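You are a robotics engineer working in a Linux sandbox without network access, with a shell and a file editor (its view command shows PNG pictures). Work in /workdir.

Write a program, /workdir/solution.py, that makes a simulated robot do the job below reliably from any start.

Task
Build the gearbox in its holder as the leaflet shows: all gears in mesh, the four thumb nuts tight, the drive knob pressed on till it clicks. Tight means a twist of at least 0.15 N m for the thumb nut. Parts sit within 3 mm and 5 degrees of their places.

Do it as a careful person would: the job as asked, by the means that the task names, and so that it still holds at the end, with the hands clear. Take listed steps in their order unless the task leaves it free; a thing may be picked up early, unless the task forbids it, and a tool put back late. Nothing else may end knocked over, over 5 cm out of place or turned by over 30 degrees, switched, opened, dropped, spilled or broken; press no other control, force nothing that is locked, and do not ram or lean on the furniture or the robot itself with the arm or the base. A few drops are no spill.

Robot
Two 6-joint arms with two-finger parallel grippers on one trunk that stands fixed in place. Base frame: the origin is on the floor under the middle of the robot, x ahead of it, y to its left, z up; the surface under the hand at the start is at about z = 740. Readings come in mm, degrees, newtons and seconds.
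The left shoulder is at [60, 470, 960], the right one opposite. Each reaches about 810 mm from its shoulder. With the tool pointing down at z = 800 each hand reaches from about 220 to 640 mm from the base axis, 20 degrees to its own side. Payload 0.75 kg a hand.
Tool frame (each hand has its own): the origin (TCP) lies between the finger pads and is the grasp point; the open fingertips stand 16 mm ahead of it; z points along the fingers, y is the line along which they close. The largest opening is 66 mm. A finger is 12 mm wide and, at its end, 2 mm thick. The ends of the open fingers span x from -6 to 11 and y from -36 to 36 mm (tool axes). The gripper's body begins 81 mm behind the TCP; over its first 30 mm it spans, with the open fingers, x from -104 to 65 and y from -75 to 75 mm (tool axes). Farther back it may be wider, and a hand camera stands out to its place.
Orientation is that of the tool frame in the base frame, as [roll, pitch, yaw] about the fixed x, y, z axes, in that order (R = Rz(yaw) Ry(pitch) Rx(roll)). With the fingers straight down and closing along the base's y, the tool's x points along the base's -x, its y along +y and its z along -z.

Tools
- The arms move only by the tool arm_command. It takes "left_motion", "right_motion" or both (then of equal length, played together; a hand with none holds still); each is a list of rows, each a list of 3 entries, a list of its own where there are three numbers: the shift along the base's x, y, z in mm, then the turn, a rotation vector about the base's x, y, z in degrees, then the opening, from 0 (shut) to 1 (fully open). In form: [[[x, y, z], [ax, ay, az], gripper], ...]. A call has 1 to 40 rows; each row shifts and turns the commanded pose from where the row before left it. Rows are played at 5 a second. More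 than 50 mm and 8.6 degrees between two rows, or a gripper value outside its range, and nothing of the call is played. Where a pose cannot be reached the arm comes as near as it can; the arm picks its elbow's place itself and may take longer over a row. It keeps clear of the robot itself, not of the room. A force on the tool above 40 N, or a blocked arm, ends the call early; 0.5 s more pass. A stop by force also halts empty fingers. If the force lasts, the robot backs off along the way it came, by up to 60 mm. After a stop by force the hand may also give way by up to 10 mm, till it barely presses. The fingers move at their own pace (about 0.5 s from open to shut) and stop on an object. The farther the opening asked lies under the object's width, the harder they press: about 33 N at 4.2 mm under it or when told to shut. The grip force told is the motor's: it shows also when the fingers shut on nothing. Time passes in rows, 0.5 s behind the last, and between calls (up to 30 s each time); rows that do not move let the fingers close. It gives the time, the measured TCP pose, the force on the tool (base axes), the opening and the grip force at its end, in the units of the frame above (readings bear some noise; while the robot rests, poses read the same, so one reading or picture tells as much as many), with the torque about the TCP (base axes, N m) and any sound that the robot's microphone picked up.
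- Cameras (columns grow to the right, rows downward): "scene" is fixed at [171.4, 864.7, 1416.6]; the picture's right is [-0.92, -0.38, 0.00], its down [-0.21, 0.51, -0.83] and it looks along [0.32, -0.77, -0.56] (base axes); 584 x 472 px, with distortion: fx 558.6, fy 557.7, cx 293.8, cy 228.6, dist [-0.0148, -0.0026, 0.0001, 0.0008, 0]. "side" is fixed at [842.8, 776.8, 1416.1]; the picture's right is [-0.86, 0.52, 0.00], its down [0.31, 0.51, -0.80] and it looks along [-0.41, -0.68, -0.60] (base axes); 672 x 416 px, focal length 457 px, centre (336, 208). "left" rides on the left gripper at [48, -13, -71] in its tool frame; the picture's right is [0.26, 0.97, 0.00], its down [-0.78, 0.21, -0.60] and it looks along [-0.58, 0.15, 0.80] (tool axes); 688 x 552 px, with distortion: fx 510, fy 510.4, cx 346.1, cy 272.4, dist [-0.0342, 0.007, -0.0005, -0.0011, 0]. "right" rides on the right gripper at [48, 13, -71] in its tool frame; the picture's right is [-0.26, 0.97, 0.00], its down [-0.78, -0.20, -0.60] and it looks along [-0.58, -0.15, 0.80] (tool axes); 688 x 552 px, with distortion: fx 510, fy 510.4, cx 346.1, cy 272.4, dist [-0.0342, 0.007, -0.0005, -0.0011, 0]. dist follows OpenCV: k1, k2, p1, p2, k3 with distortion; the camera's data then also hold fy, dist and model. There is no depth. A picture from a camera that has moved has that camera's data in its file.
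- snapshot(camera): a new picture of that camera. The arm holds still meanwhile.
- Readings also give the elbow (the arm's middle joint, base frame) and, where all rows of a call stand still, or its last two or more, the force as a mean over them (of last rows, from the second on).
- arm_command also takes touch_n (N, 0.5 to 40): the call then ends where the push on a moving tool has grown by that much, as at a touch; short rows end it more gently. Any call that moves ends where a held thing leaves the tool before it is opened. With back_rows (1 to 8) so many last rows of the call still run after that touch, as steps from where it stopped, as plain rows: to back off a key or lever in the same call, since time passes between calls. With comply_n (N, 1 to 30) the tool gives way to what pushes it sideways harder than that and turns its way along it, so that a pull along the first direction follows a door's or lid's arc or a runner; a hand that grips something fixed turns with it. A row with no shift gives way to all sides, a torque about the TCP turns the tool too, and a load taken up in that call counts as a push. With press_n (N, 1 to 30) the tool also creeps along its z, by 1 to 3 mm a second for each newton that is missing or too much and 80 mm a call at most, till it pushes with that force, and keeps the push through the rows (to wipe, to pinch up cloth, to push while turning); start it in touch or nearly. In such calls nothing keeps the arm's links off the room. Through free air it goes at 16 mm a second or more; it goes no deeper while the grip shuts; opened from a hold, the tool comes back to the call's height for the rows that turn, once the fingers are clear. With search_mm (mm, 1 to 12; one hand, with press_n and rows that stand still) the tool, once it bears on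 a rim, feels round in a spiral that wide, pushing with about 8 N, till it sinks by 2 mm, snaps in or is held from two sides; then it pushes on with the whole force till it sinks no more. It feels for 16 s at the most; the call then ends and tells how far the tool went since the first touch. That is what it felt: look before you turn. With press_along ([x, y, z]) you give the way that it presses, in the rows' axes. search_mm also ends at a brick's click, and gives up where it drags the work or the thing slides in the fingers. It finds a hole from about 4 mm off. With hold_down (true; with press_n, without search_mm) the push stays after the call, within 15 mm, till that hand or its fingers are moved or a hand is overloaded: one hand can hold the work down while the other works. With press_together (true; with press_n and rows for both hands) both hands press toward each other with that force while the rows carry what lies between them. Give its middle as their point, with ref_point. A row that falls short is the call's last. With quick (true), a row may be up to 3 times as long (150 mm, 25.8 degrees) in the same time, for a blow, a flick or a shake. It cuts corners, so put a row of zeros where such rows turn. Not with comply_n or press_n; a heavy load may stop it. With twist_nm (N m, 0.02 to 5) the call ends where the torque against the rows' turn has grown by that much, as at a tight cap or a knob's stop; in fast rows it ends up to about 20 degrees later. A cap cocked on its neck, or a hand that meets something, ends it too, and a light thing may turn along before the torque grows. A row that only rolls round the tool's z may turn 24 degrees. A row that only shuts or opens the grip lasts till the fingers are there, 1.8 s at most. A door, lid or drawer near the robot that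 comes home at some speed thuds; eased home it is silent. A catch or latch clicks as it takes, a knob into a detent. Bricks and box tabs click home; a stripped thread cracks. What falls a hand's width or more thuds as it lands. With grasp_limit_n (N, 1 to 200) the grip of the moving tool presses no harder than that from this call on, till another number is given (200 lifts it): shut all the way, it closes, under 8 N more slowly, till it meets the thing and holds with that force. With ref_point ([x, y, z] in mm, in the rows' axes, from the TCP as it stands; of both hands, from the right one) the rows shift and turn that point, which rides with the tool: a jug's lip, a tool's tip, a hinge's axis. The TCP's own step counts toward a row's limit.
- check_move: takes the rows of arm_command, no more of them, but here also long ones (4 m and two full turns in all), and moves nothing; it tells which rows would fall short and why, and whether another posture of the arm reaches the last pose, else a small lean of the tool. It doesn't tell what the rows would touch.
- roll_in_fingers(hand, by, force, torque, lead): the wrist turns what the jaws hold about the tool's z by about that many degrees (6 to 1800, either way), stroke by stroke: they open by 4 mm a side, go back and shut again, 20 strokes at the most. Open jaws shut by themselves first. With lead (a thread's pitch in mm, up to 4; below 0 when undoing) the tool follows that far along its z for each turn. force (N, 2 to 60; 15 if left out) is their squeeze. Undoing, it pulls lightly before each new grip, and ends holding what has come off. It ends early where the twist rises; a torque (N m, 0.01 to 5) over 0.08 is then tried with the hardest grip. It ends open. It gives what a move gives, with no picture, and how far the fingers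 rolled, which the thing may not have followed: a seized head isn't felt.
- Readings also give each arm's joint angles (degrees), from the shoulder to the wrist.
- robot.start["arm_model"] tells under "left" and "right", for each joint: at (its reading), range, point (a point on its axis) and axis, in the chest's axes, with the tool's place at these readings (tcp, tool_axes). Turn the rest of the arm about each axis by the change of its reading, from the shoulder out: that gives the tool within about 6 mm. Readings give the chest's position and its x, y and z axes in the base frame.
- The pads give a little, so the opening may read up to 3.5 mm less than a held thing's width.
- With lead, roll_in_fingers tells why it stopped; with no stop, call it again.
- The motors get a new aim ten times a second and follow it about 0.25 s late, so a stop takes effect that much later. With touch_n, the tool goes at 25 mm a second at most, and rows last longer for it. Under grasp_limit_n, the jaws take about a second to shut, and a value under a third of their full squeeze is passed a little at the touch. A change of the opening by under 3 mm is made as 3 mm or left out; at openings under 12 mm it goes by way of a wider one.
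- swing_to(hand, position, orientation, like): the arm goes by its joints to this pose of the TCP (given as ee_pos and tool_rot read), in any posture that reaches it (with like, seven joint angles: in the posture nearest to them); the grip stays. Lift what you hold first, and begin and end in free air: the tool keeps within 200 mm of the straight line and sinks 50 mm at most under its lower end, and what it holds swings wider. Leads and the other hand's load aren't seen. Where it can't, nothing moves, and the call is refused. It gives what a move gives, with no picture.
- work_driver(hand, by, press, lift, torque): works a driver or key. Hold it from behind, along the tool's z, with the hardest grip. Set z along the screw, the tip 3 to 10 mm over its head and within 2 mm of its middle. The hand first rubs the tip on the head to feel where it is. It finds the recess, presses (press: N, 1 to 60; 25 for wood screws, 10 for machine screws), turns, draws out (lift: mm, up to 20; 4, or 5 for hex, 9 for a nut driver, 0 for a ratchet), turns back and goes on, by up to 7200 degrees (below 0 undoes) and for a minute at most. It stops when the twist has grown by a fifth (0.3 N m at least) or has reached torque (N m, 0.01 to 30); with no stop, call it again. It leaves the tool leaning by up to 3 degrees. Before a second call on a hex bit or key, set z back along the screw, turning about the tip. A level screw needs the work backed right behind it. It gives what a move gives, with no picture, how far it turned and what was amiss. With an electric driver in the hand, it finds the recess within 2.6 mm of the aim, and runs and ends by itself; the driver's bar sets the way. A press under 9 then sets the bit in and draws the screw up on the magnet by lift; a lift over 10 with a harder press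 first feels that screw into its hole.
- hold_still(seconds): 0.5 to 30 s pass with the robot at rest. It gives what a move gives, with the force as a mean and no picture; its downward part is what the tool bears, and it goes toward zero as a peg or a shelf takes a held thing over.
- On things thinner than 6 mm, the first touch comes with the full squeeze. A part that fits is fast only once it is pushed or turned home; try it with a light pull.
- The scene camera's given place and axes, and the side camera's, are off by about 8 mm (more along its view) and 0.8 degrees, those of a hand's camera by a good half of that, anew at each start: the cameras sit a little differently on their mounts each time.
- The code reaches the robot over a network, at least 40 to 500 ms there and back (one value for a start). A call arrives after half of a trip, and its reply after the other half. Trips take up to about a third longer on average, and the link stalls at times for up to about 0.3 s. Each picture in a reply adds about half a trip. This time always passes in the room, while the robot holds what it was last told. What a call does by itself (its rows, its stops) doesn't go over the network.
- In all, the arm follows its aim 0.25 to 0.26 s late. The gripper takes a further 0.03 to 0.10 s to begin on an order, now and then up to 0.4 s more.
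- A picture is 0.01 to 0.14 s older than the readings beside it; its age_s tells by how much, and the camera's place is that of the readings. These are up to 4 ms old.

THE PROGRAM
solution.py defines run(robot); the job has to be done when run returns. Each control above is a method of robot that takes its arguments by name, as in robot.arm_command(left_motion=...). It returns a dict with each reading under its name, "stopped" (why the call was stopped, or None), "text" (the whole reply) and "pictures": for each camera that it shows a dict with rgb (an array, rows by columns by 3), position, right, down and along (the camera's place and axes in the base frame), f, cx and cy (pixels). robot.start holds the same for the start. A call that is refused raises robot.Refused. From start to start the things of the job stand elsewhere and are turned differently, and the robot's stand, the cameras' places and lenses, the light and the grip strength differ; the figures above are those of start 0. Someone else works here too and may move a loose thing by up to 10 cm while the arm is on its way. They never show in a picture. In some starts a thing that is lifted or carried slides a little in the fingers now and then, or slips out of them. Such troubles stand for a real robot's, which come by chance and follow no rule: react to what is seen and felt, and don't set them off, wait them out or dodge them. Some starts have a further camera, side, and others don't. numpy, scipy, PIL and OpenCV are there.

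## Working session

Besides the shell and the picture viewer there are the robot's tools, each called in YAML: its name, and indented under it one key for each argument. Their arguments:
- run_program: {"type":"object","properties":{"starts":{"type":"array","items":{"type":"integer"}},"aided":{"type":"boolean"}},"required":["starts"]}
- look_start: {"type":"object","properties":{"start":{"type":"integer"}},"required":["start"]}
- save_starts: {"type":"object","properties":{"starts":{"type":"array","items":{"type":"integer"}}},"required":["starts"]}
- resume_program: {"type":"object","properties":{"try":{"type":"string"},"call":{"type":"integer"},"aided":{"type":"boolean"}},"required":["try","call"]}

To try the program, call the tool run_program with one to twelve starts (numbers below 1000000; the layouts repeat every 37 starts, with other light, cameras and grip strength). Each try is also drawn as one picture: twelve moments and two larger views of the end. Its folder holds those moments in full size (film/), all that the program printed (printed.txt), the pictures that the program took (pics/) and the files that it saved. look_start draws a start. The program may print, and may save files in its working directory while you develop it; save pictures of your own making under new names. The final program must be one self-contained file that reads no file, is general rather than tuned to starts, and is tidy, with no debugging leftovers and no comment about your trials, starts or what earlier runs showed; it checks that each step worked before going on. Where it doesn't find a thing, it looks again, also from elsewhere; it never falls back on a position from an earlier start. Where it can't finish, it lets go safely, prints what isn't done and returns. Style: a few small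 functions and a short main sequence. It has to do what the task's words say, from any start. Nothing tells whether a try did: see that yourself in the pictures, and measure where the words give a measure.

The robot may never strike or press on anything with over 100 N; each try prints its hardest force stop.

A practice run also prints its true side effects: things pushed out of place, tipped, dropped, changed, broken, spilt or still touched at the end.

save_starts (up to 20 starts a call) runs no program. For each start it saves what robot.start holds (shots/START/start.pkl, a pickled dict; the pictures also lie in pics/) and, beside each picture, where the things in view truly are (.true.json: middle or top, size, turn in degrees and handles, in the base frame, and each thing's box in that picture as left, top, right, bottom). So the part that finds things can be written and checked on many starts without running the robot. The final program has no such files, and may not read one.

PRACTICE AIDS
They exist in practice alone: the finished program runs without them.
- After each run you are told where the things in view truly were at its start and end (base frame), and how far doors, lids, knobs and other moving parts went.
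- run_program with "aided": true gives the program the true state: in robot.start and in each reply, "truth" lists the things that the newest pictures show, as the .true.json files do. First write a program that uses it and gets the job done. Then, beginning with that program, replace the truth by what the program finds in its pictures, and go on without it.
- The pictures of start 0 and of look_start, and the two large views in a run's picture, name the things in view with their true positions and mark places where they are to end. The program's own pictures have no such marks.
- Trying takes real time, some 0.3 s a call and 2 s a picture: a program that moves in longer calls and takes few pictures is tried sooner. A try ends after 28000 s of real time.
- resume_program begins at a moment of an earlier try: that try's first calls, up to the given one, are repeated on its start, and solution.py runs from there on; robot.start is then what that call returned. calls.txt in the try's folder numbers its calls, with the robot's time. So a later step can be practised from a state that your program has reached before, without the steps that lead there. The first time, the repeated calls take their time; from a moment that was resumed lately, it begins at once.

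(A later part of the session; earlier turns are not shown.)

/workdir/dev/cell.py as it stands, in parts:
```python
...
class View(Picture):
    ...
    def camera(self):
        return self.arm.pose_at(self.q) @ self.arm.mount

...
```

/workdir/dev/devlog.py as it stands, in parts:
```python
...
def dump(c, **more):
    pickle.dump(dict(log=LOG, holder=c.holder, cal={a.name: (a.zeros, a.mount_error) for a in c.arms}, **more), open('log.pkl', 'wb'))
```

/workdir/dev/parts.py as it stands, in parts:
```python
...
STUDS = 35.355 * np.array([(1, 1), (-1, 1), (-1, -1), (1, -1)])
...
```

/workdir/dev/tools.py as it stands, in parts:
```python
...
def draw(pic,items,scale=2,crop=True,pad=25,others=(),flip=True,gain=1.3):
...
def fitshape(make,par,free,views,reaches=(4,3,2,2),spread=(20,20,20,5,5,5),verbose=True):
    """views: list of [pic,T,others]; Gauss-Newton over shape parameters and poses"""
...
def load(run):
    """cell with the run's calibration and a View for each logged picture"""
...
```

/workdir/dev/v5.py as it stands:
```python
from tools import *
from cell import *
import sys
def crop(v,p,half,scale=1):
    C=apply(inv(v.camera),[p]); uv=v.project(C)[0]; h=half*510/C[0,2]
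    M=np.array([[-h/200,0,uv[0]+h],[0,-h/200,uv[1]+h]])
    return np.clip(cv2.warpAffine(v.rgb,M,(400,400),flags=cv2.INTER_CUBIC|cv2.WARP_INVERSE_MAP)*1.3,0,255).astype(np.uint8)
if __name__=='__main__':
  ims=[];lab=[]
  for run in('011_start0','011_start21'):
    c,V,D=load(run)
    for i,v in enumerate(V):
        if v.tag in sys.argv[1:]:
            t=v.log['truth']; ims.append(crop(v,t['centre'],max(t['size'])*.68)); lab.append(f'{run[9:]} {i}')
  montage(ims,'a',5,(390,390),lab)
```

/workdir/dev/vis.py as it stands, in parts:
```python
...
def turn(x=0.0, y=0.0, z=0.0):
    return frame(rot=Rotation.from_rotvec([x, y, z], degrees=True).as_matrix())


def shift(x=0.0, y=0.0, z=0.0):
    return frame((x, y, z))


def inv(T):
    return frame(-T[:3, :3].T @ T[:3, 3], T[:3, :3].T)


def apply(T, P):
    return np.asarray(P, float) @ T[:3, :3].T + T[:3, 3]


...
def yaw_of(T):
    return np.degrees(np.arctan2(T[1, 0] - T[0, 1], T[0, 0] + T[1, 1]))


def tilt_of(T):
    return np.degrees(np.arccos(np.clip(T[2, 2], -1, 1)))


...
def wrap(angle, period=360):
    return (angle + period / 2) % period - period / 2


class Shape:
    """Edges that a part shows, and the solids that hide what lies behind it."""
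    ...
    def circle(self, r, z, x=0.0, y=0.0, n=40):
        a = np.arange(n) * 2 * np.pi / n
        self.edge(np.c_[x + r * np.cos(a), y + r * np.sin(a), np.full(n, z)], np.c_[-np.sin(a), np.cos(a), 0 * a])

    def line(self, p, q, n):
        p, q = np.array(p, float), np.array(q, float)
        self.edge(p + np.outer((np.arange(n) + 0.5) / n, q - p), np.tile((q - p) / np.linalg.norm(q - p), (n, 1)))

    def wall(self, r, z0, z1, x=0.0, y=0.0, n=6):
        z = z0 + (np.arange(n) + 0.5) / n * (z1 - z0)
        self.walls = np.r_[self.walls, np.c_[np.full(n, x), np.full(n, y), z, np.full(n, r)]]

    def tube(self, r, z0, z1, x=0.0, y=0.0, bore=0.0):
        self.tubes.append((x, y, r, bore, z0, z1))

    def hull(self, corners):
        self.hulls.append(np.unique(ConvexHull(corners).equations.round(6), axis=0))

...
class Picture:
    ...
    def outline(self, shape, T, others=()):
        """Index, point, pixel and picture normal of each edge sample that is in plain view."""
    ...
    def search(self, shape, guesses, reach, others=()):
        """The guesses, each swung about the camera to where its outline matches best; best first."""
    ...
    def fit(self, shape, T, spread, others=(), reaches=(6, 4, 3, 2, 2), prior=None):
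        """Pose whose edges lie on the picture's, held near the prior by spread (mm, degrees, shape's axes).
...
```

View /workdir/pics/b.png

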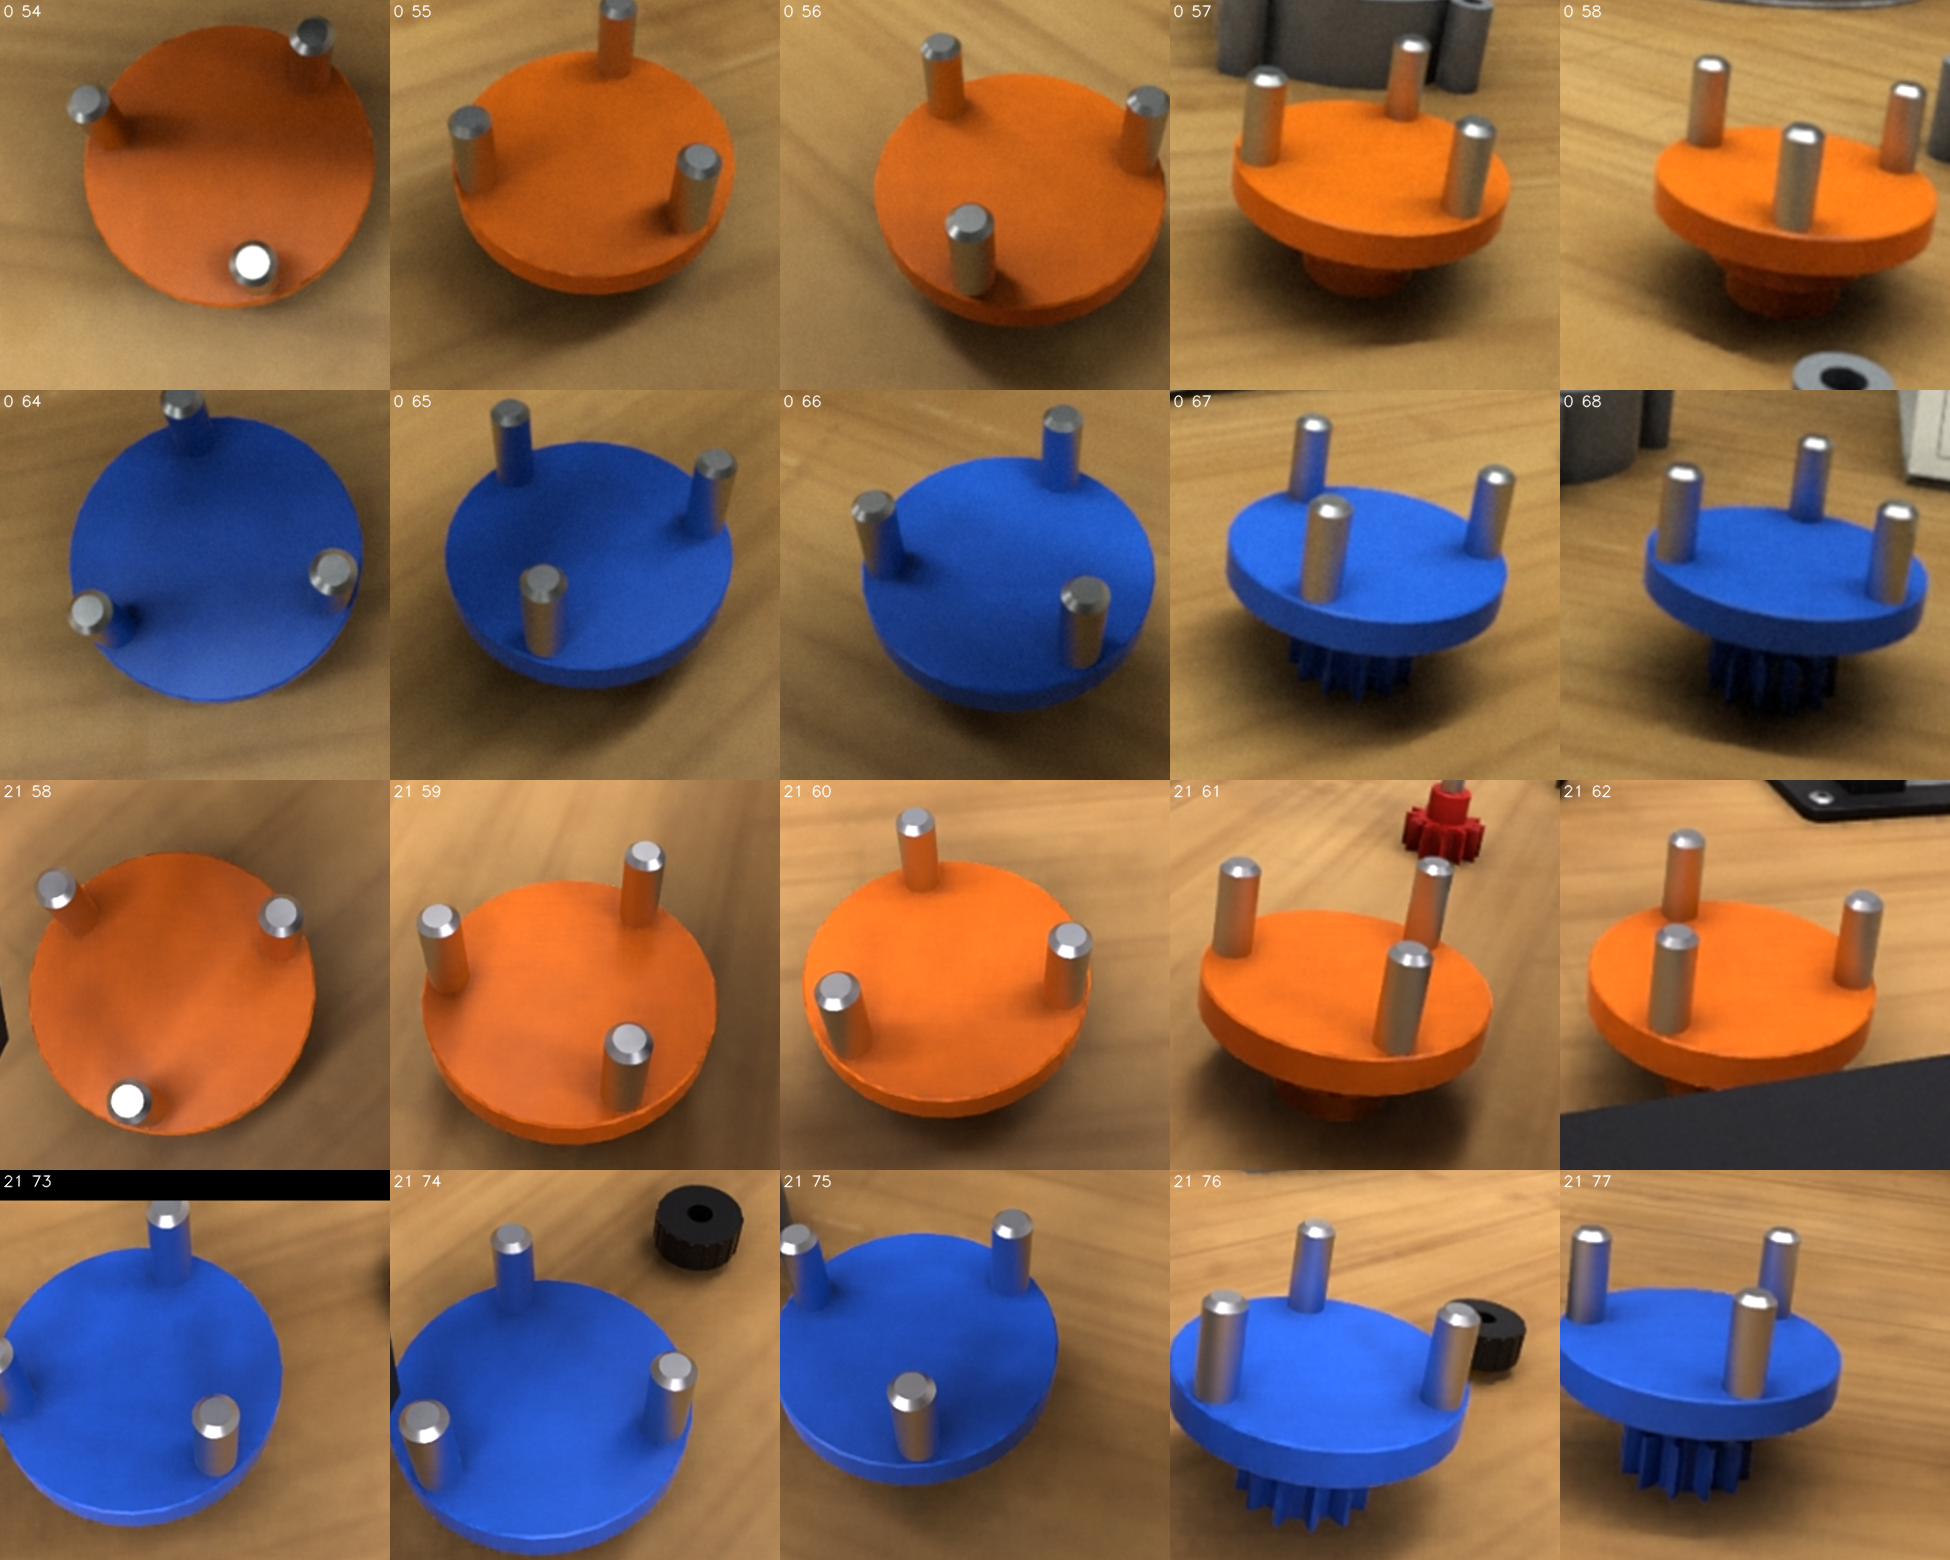

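View /workdir/pics/a.png

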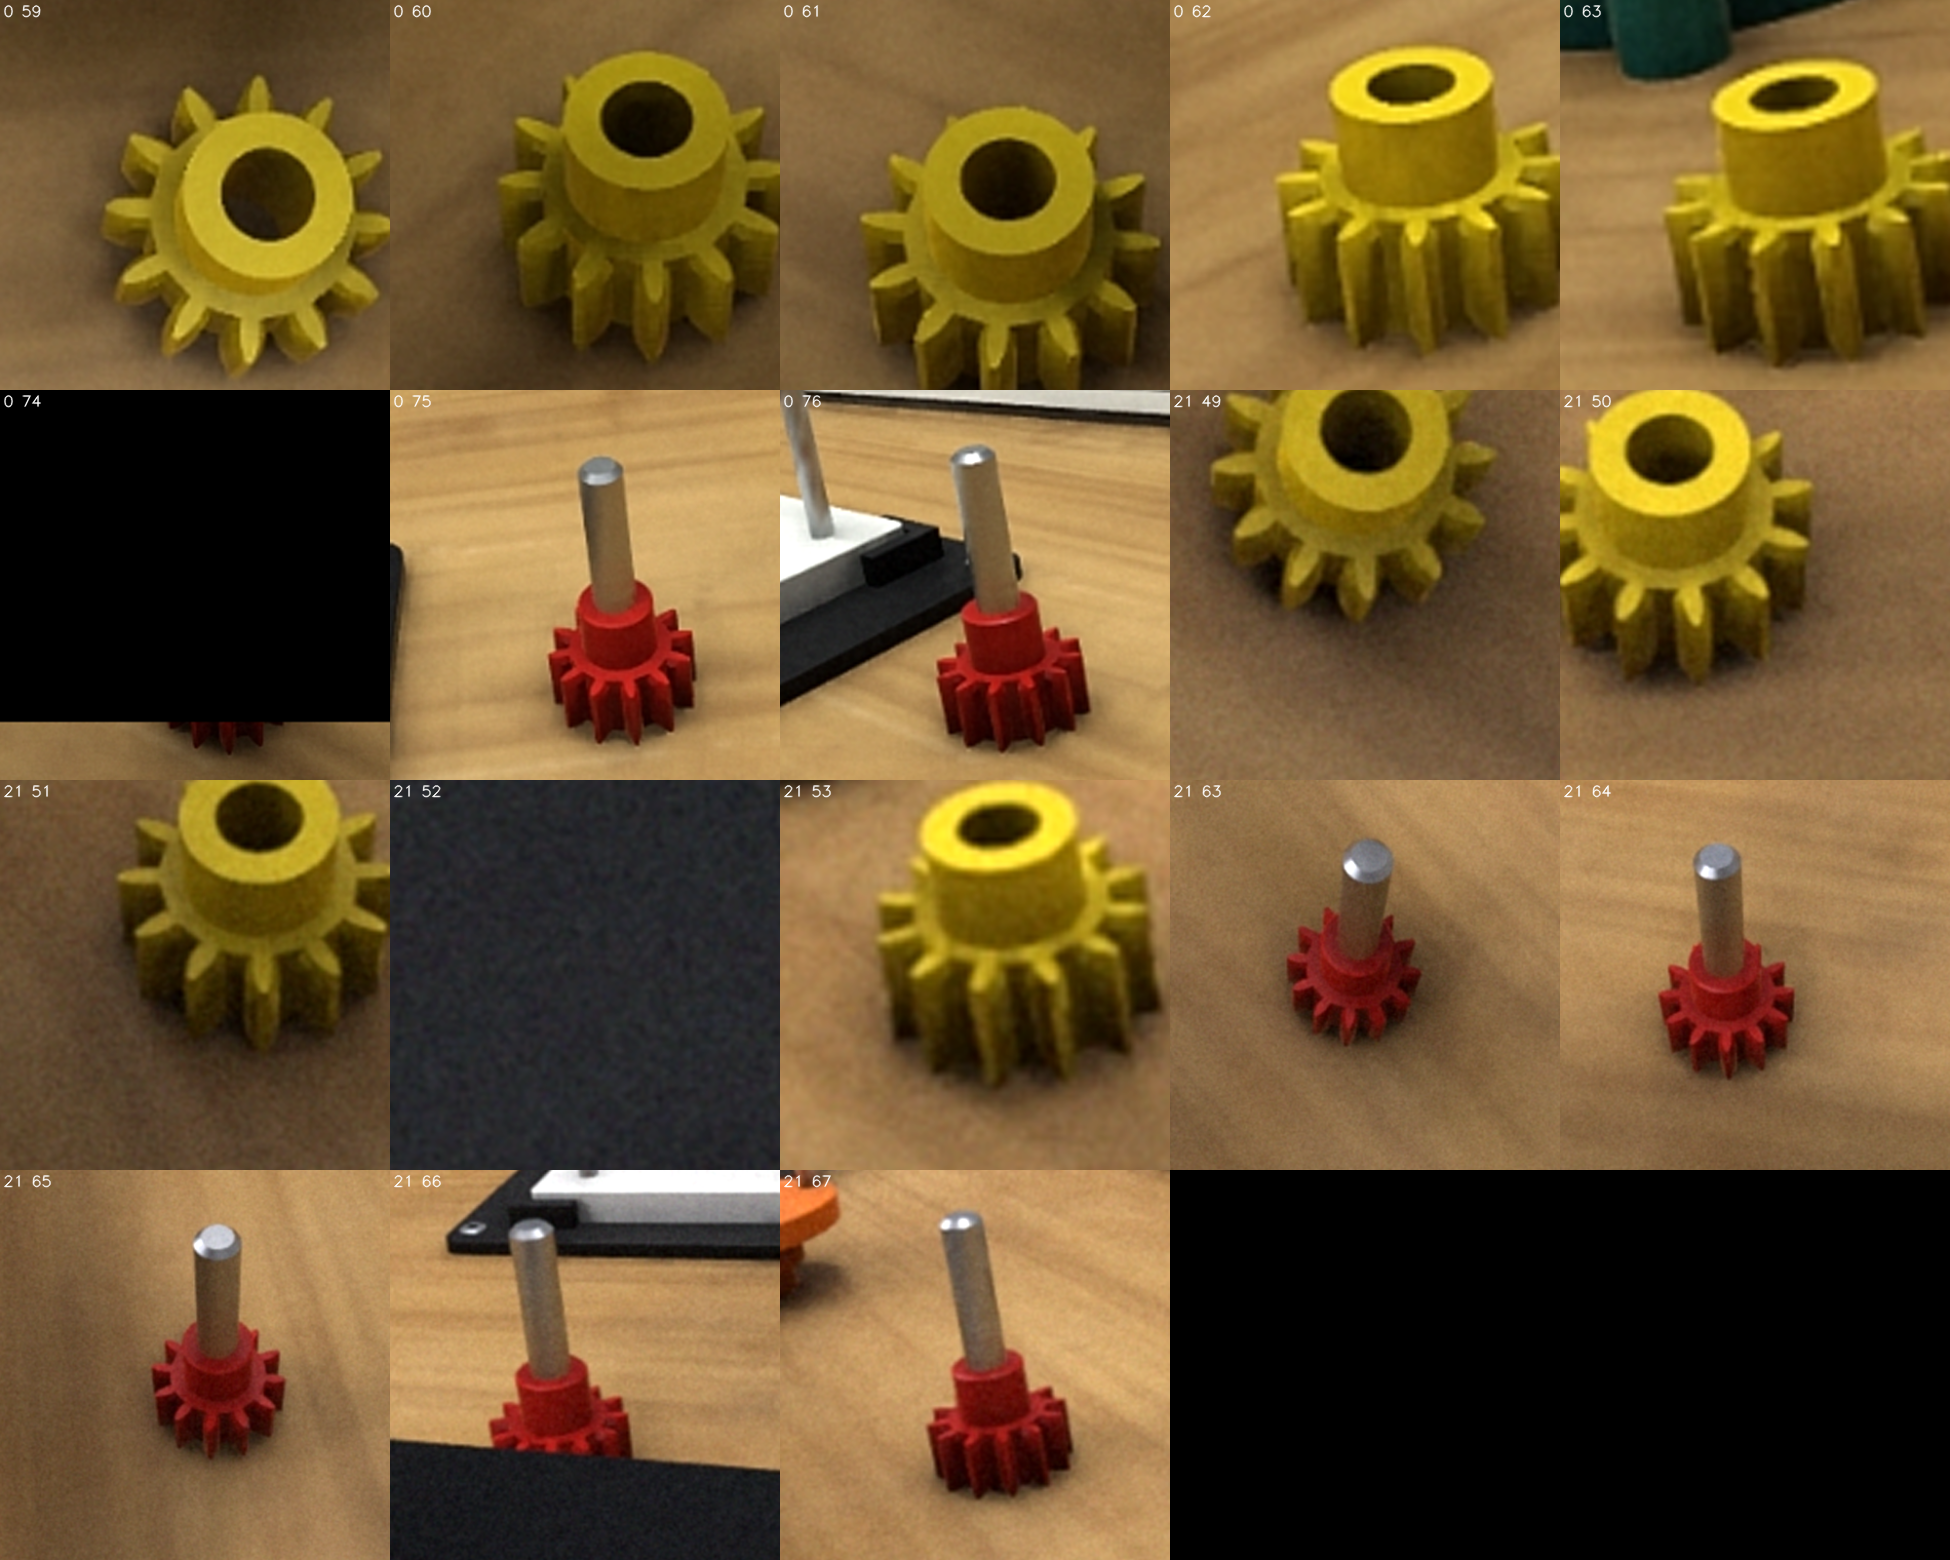

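```bash
cd /workdir/dev; python3 v5.py 'ring gear' 'gearbox cover'; cp ../pics/a.png ../pics/b.png; sed -i 's/max(t\[.size.\])\*.68/max(t["size"])*.5+14/' v5.py;  python3 v5.py 'ball bearing' 'thumb nut'
```

```text
(no output)
```

View /workdir/pics/b.png

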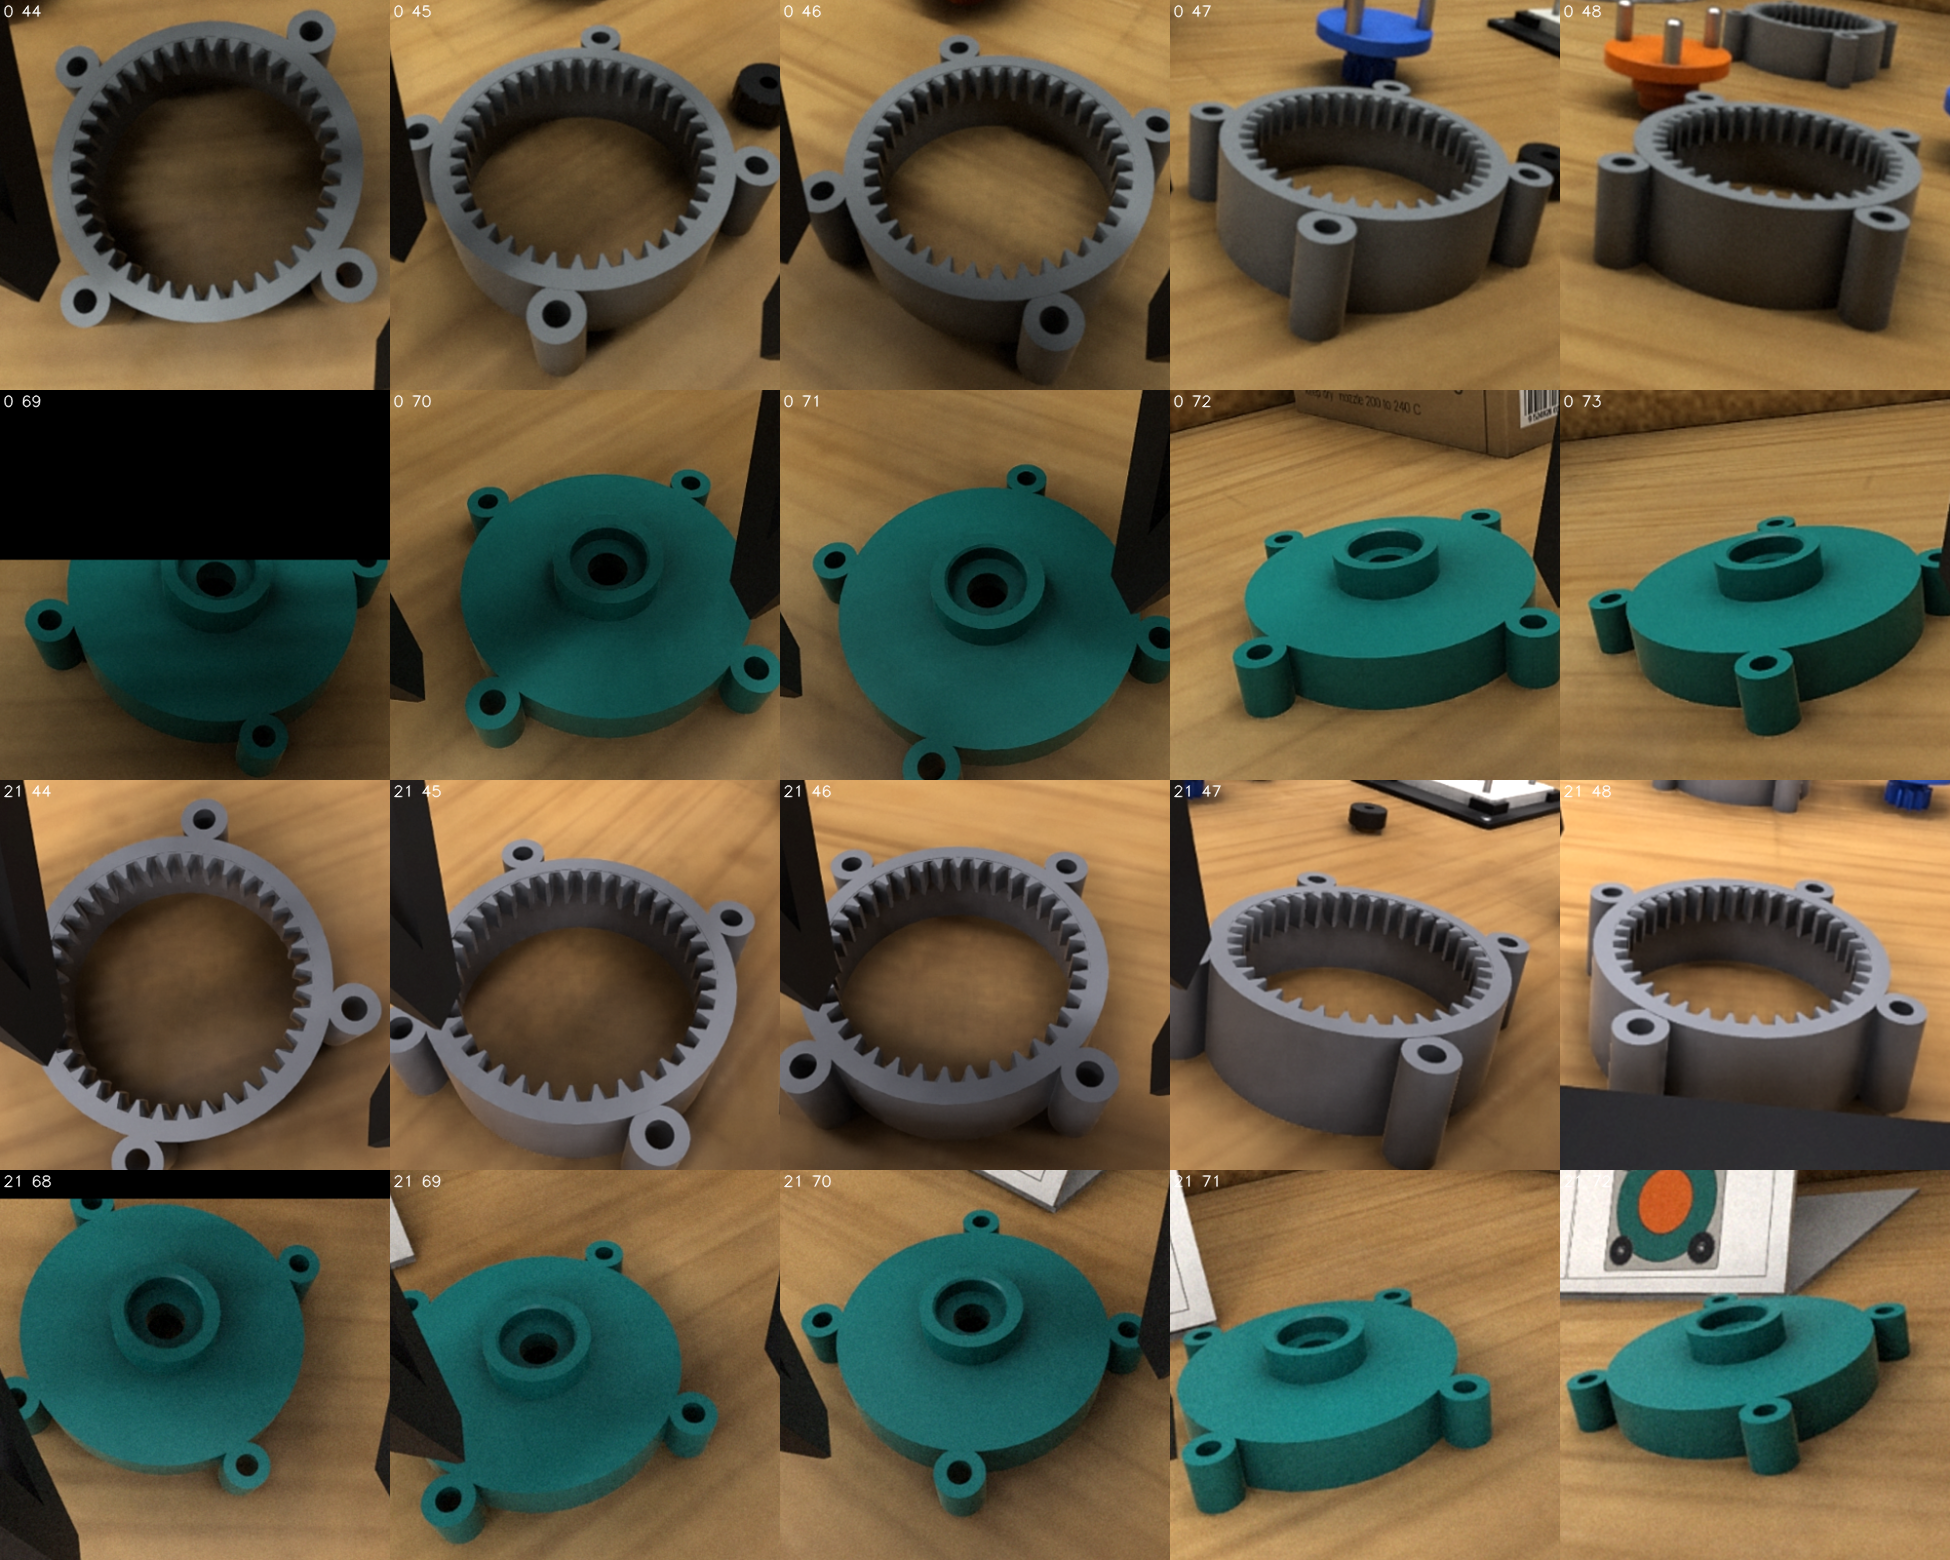

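View /workdir/pics/a.png

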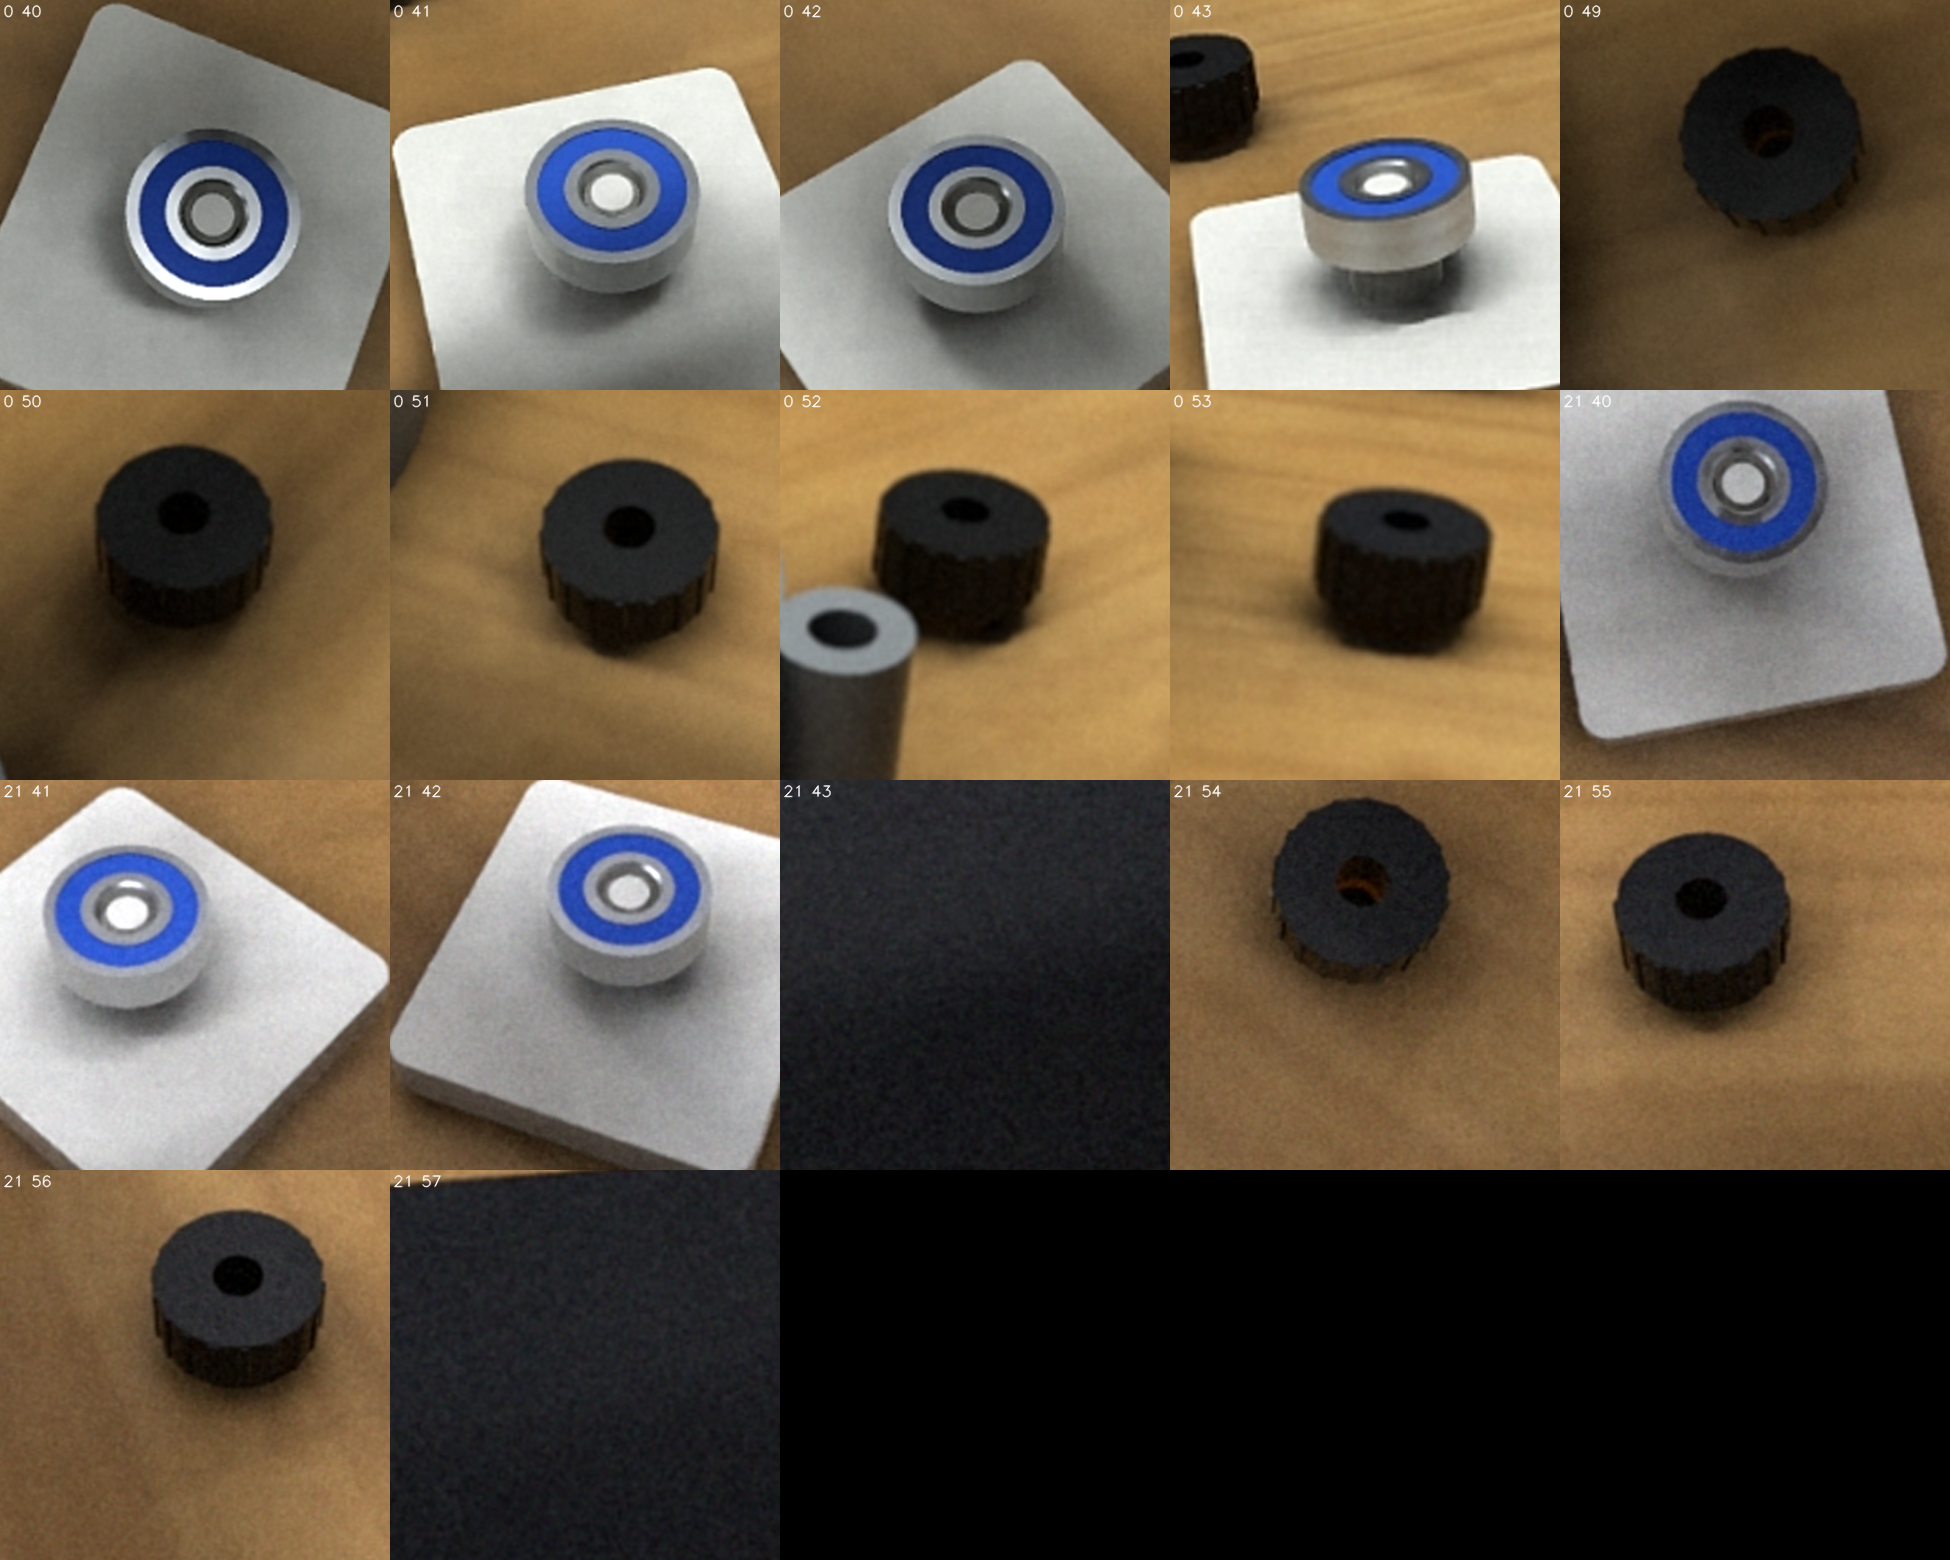

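```bash
cd /workdir/dev; cat > m1.py <<'E'
from tools import *
from cell import *
import sys
def drum(m,r,z0,z1,x=0.,y=0.,bore=0.,n=32,foot=True):
    m.circle(r,z1,x,y,n); m.wall(r,z0,z1,x,y,max(2,n//6)); m.tube(r,z0,z1,x,y,bore)
    if foot: m.circle(r,z0,x,y,n)
    if bore: m.circle(bore,z1,x,y,n*2//3)
def pin(m,r,z0,z1,x,y,ch,cz):
    m.circle(r-ch,z1,x,y,12); m.circle(r,z1-cz,x,y,14); m.circle(r,z0,x,y,12); m.wall(r,z0,z1-cz,x,y,10); m.tube(r,z0,z1-cz,x,y); m.tube(r-ch,z1-cz-.2,z1,x,y)
def gear(m,z0,z1,ph=0,rt=13.4,wt=.5,wp=1.3,rp=11.8,ch=1.5,wtop=.6,rtop=13):
    m.tube(9.5,z0,z1)
    for k in range(12):
        T=turn(z=ph+30*k); P=lambda r,w,z:apply(T,(r,w,z))
        m.hull([P(r,s*w,z) for r,w in((9,wp),(rp,wp),(rt,wt)) for s in(-1,1) for z in(z0+ch,z1-ch)])
        for s in(-1,1):
            m.line(P(rt,s*wt,z0+ch),P(rt,s*wt,z1-ch),3)
            for z in(z0+ch,z1-ch): m.line(P(rp,s*wp,z),P(rt,s*wt,z),1); m.line(P(10,s*wp,z),P(rp,s*wp,z),1)
            m.line(P(10,s*wtop,z1),P(rtop-1,s*wtop,z1),2)
def carrier(m,top,z0,z1,r,rp,ch,cz):
    drum(m,r,z0,z1,n=60)
    for k in range(3): pin(m,rp,z1,top,*apply(turn(z=120*k),(24,0,0))[:2],ch,cz)
def output(top=46,z0=19,z1=25,r=29,rp=4,ch=1.2,cz=1.5,rh=12,zh=10,r2=14):
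    m=Shape(); carrier(m,top,z0,z1,r,rp,ch,cz); drum(m,rh,0,zh); drum(m,r2,zh,z0); return m
def middle(top=49,z0=22,z1=28,r=29,rp=4,ch=1.2,cz=1.5,ph=0,zg=12):
    m=Shape(); carrier(m,top,z0,z1,r,rp,ch,cz); gear(m,0,zg,ph); m.tube(7.5,zg,z0); return m
def planet(top=21,zg=12,rh=7.5,bore=4.2,**g):
    m=Shape(); drum(m,rh,zg,top,bore=bore); gear(m,0,zg,**g); return m
def sun(top=52,zg=12,rh=7,zh=21,rp=4,ch=1.2,cz=1.5,**g):
    m=Shape(); drum(m,rh,zg,zh); pin(m,rp,zh,top,0,0,ch,cz); gear(m,0,zg,**g); return m
def ring(top=30,r=43,rl=7,hole=3.4,ph=0,rt=34.5,rr=38.5,wt=.4,wr=1.3,ri=38.5):
    m=Shape(); drum(m,r,0,top,n=80); m.tubes[-1]=(0,0,r,ri,0,top); m.circle(ri,0,n=60)
    for x,y in STUDS: drum(m,rl,0,top,x,y,hole,24)
    for k in range(36):
        T=turn(z=ph+10*k)
        for s in(-1,1): m.line(apply(T,(rt,s*wt,top)),apply(T,(rr,s*wr,top)),2)
    return m
def cover(top=26,z1=17,r=43,rl=7,hole=3.4,rb=16,pocket=12,zp=19,rs=6):
    m=Shape(); drum(m,r,0,z1,n=80); drum(m,rb,z1,top,bore=pocket,n=40); m.circle(rs,zp,n=20)
    for x,y in STUDS: drum(m,rl,0,z1,x,y,hole,24)
    return m
def bearing(r=11,top=7,r1=9.5,r2=6,bore=4.2):
    m=Shape(); drum(m,r,0,top,bore=bore); m.circle(r1,top); m.circle(r2,top,n=24); return m
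def nut(r=11,top=14,z0=5,rc=8,bore=3):
    m=Shape(); drum(m,r,z0,top,bore=bore,n=40); drum(m,rc,0,z0); return m
import inspect
F={'output carrier':(output,120,['top','z0','z1','r','rp','ch','cz','rh','zh','r2']),'middle carrier':(middle,120,['top','z0','z1','r','rp','ch','cz','ph']),
'planet gear':(planet,30,['zg','rh','bore','rt','wt','wp','ch','wtop']),'sun gear':(sun,30,['top','zg','rh','zh','rp','ch','cz']),'ring gear':(ring,90,['top','r','rl','hole','ph','rt','wt','wr','ri']),
'gearbox cover':(cover,90,['top','z1','r','rl','hole','rb','pocket','zp','rs']),'ball bearing':(bearing,1,['top','r1','r2','bore']),'thumb nut':(nut,1,['r','z0','rc','bore'])}
if __name__=='__main__':
  RUN=[load(r) for r in('011_start0','011_start21')]; OUT={}
  for name in sys.argv[1:] or F:
    make,sym,free=F[name]; par={k:p.default for k,p in inspect.signature(make).parameters.items() if k!='g'}
    if name=='planet gear': par.update(rt=13.4,wt=.5,wp=1.3,ch=1.5,wtop=.6)
    sh=make(**par); views=[]
    for c,V,D in RUN:
        for v in V:
            if v.tag!=name: continue
            t=v.log['truth']; C=inv(v.camera)
            G=[C@shift(*t['centre'][:2],t['foot_top_z'][0]+z)@turn(z=t['yaw']+a) for z in(-6,0,6) for a in np.arange(0,sym,max(sym/24,3))]
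            f=[v.fit(sh,T,(10,10,10,.5,.5,5),[v.fingers],(6,4,3,2)) for _,T in v.search(sh,G,60,[v.fingers])[:3]]
            if not f: continue
            T,share,_=max(f,key=lambda f:f[1])
            if share>.33 and len(v.outline(sh,T,[v.fingers])[0])>60: views.append([v,T,[v.fingers]])
    print(name)
    for it in range(2): par=fitshape(make,par,free,views,(4,3,2,2),(10,10,10,.5,.5,5),verbose=it==1)
    sh=make(**par)
    for v,T,_ in views[::2]:
        t=v.log['truth']; W=v.camera@T; print('   ',v.arm.name,W[:3,3]-[*t['centre'][:2],t['foot_top_z'][0]],round(wrap(yaw_of(W)-t['yaw'],sym),1),round(tilt_of(W),1))
    OUT[name]=(par,[draw(v,[(sh,T)],4,pad=12,others=o) for v,T,o in views],[(v.arm.name,v.q,T,v.log['truth']) for v,T,o in views])
    pickle.dump(OUT[name],open(f'fit_{name[:3]}.pkl','wb'))
E
time python3 m1.py
```

```text
output carrier
{'top': '45.64±0.17', 'z0': '18.94±0.17', 'z1': '26.10±0.16', 'r': '28.91±0.02', 'rp': '3.90±0.01', 'ch': '1.25±0.02', 'cz': '1.45±0.05', 'rh': '12.08±0.11', 'zh': '11.60±0.95', 'r2': '14.86±1.75'} share [0.87 0.94 0.93 0.92 0.92 0.92 0.96 0.97 0.98 0.9 ]
    left [ 7.27 -5.57 -0.04] -31.0 0.2
    left [ 7.49 -5.11  0.21] -31.0 0.3
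    left [ 7.81 -5.33 -0.06] -31.1 0.2
    left [ 1.63  5.3  -1.72] -28.8 0.0
    left [ 2.16  4.58 -1.81] -28.7 0.2
middle carrier
{'top': '47.84±0.16', 'z0': '21.15±0.16', 'z1': '28.29±0.16', 'r': '28.89±0.02', 'rp': '3.90±0.01', 'ch': '1.26±0.02', 'cz': '1.43±0.05', 'ph': '0.68±0.36'} share [0.88 0.92 0.93 0.86 0.81 0.92 0.9  0.9  0.9  0.84]
    left [ 4.36 -4.97  0.9 ] -30.7 0.2
    left [ 4.99 -4.86  0.65] -30.6 0.2
    left [ 5.84 -5.23  0.76] -30.7 0.4
    left [-0.18 12.8  -0.56] -28.8 0.1
    left [ 0.37 12.31 -0.76] -28.8 0.3
planet gear
{'zg': '12.19±0.07', 'rh': '7.32±0.04', 'bore': '4.02±0.04', 'rt': '13.38±0.08', 'wt': '0.55±0.04', 'wp': '1.57±0.03', 'ch': '1.35±0.06', 'wtop': '0.92±0.02'} share [0.88 0.87 0.91 0.86 0.84 0.88 0.85 0.87 0.47 0.89]
    right [-3.5  -4.41  2.52] 14.0 0.5
    right [-4.49 -5.64  2.78] 13.9 0.6
    right [-5.84 -6.74  1.52] 13.8 0.3
    right [7.72 7.27 0.95] -13.6 0.5
    right [ 8.5  -1.92 30.25] -11.7 6.0
sun gear
{'top': '52.15±0.21', 'zg': '12.74±0.12', 'rh': '6.79±0.03', 'zh': '22.53±0.14', 'rp': '3.79±0.03', 'ch': '1.15±0.05', 'cz': '1.26±0.09'} share [0.76 0.87 0.73 0.8  0.77 0.69 0.85]
    right [-2.9  -4.92  1.53] -0.5 0.6
    right [3.96 6.75 1.71] 0.8 0.8
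    right [5.13 6.49 0.7 ] 1.0 0.9
    right [4.26 6.33 0.32] 1.1 1.1
ring gear
{'top': '29.53±0.05', 'r': '44.02±0.02', 'rl': '7.00±0.01', 'hole': '3.29±0.01', 'ph': '-0.00±0.02', 'rt': '34.51±1.91', 'wt': '0.49±0.59', 'wr': '1.71±0.02', 'ri': '38.76±0.04'} share [0.9  0.93 0.91 0.96 0.9  0.91 0.94 0.91 0.62 0.89]
    left [ 5.85 -4.29 -0.76] -0.4 0.1
    left [ 6.46 -3.58  0.05] -0.4 0.2
    left [ 6.6  -3.74  0.03] -0.4 0.1
    left [-2.27  5.86 -2.08] 1.1 0.1
    left [-1.4   6.01 -3.52] 1.0 1.8
gearbox cover
{'top': '25.81±0.06', 'z1': '15.77±0.05', 'r': '43.93±0.02', 'rl': '6.96±0.01', 'hole': '3.34±0.02', 'rb': '15.97±0.02', 'pocket': '11.97±0.03', 'zp': '19.31±0.08', 'rs': '5.91±0.03'} share [0.93 0.9  0.9  0.88 0.89 0.89 0.89 0.38 0.89 0.65]
    right [-3.23 -5.92  0.57] -0.7 0.2
    right [-3.45 -6.    0.23] -0.8 0.1
    right [-2.58 -6.03  0.46] -0.8 0.1
    right [11.1   9.77 -2.67] 1.4 0.1
    right [12.32 10.82 -1.84] 1.4 0.2
ball bearing
{'top': '7.14±0.11', 'r1': '9.42±0.03', 'r2': '6.04±0.03', 'bore': '4.35±0.03'} share [0.94 0.97 0.95 0.95 0.92 0.95 0.96 0.41]
    right [-2.24 -2.73 -1.19] -0.3 0.8
    right [-2.14 -2.83 -1.18] -0.1 0.3
    right [12.19  6.35 -2.63] 0.2 1.8
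    right [12.47  6.76 -2.52] -0.2 0.3
thumb nut
{'r': '10.10±0.13', 'z0': '5.47±0.14', 'rc': '6.96±0.22', 'bore': '2.95±0.05'} share [0.85 0.92 0.91 0.82 0.81 0.85 0.93 0.96 0.47]
    left [ 1.05 -5.15 11.92] 0.3 1.9
    left [-2.87 -7.09 12.48] -0.3 1.7
    left [-16.21  -3.8    9.47] -0.1 0.9
    right [-1.34  5.94 11.01] 0.2 1.2
    right [-0.11 19.22 23.18] -0.3 8.7
real	0m31.240s
user	0m29.940s
sys	0m1.717s
```

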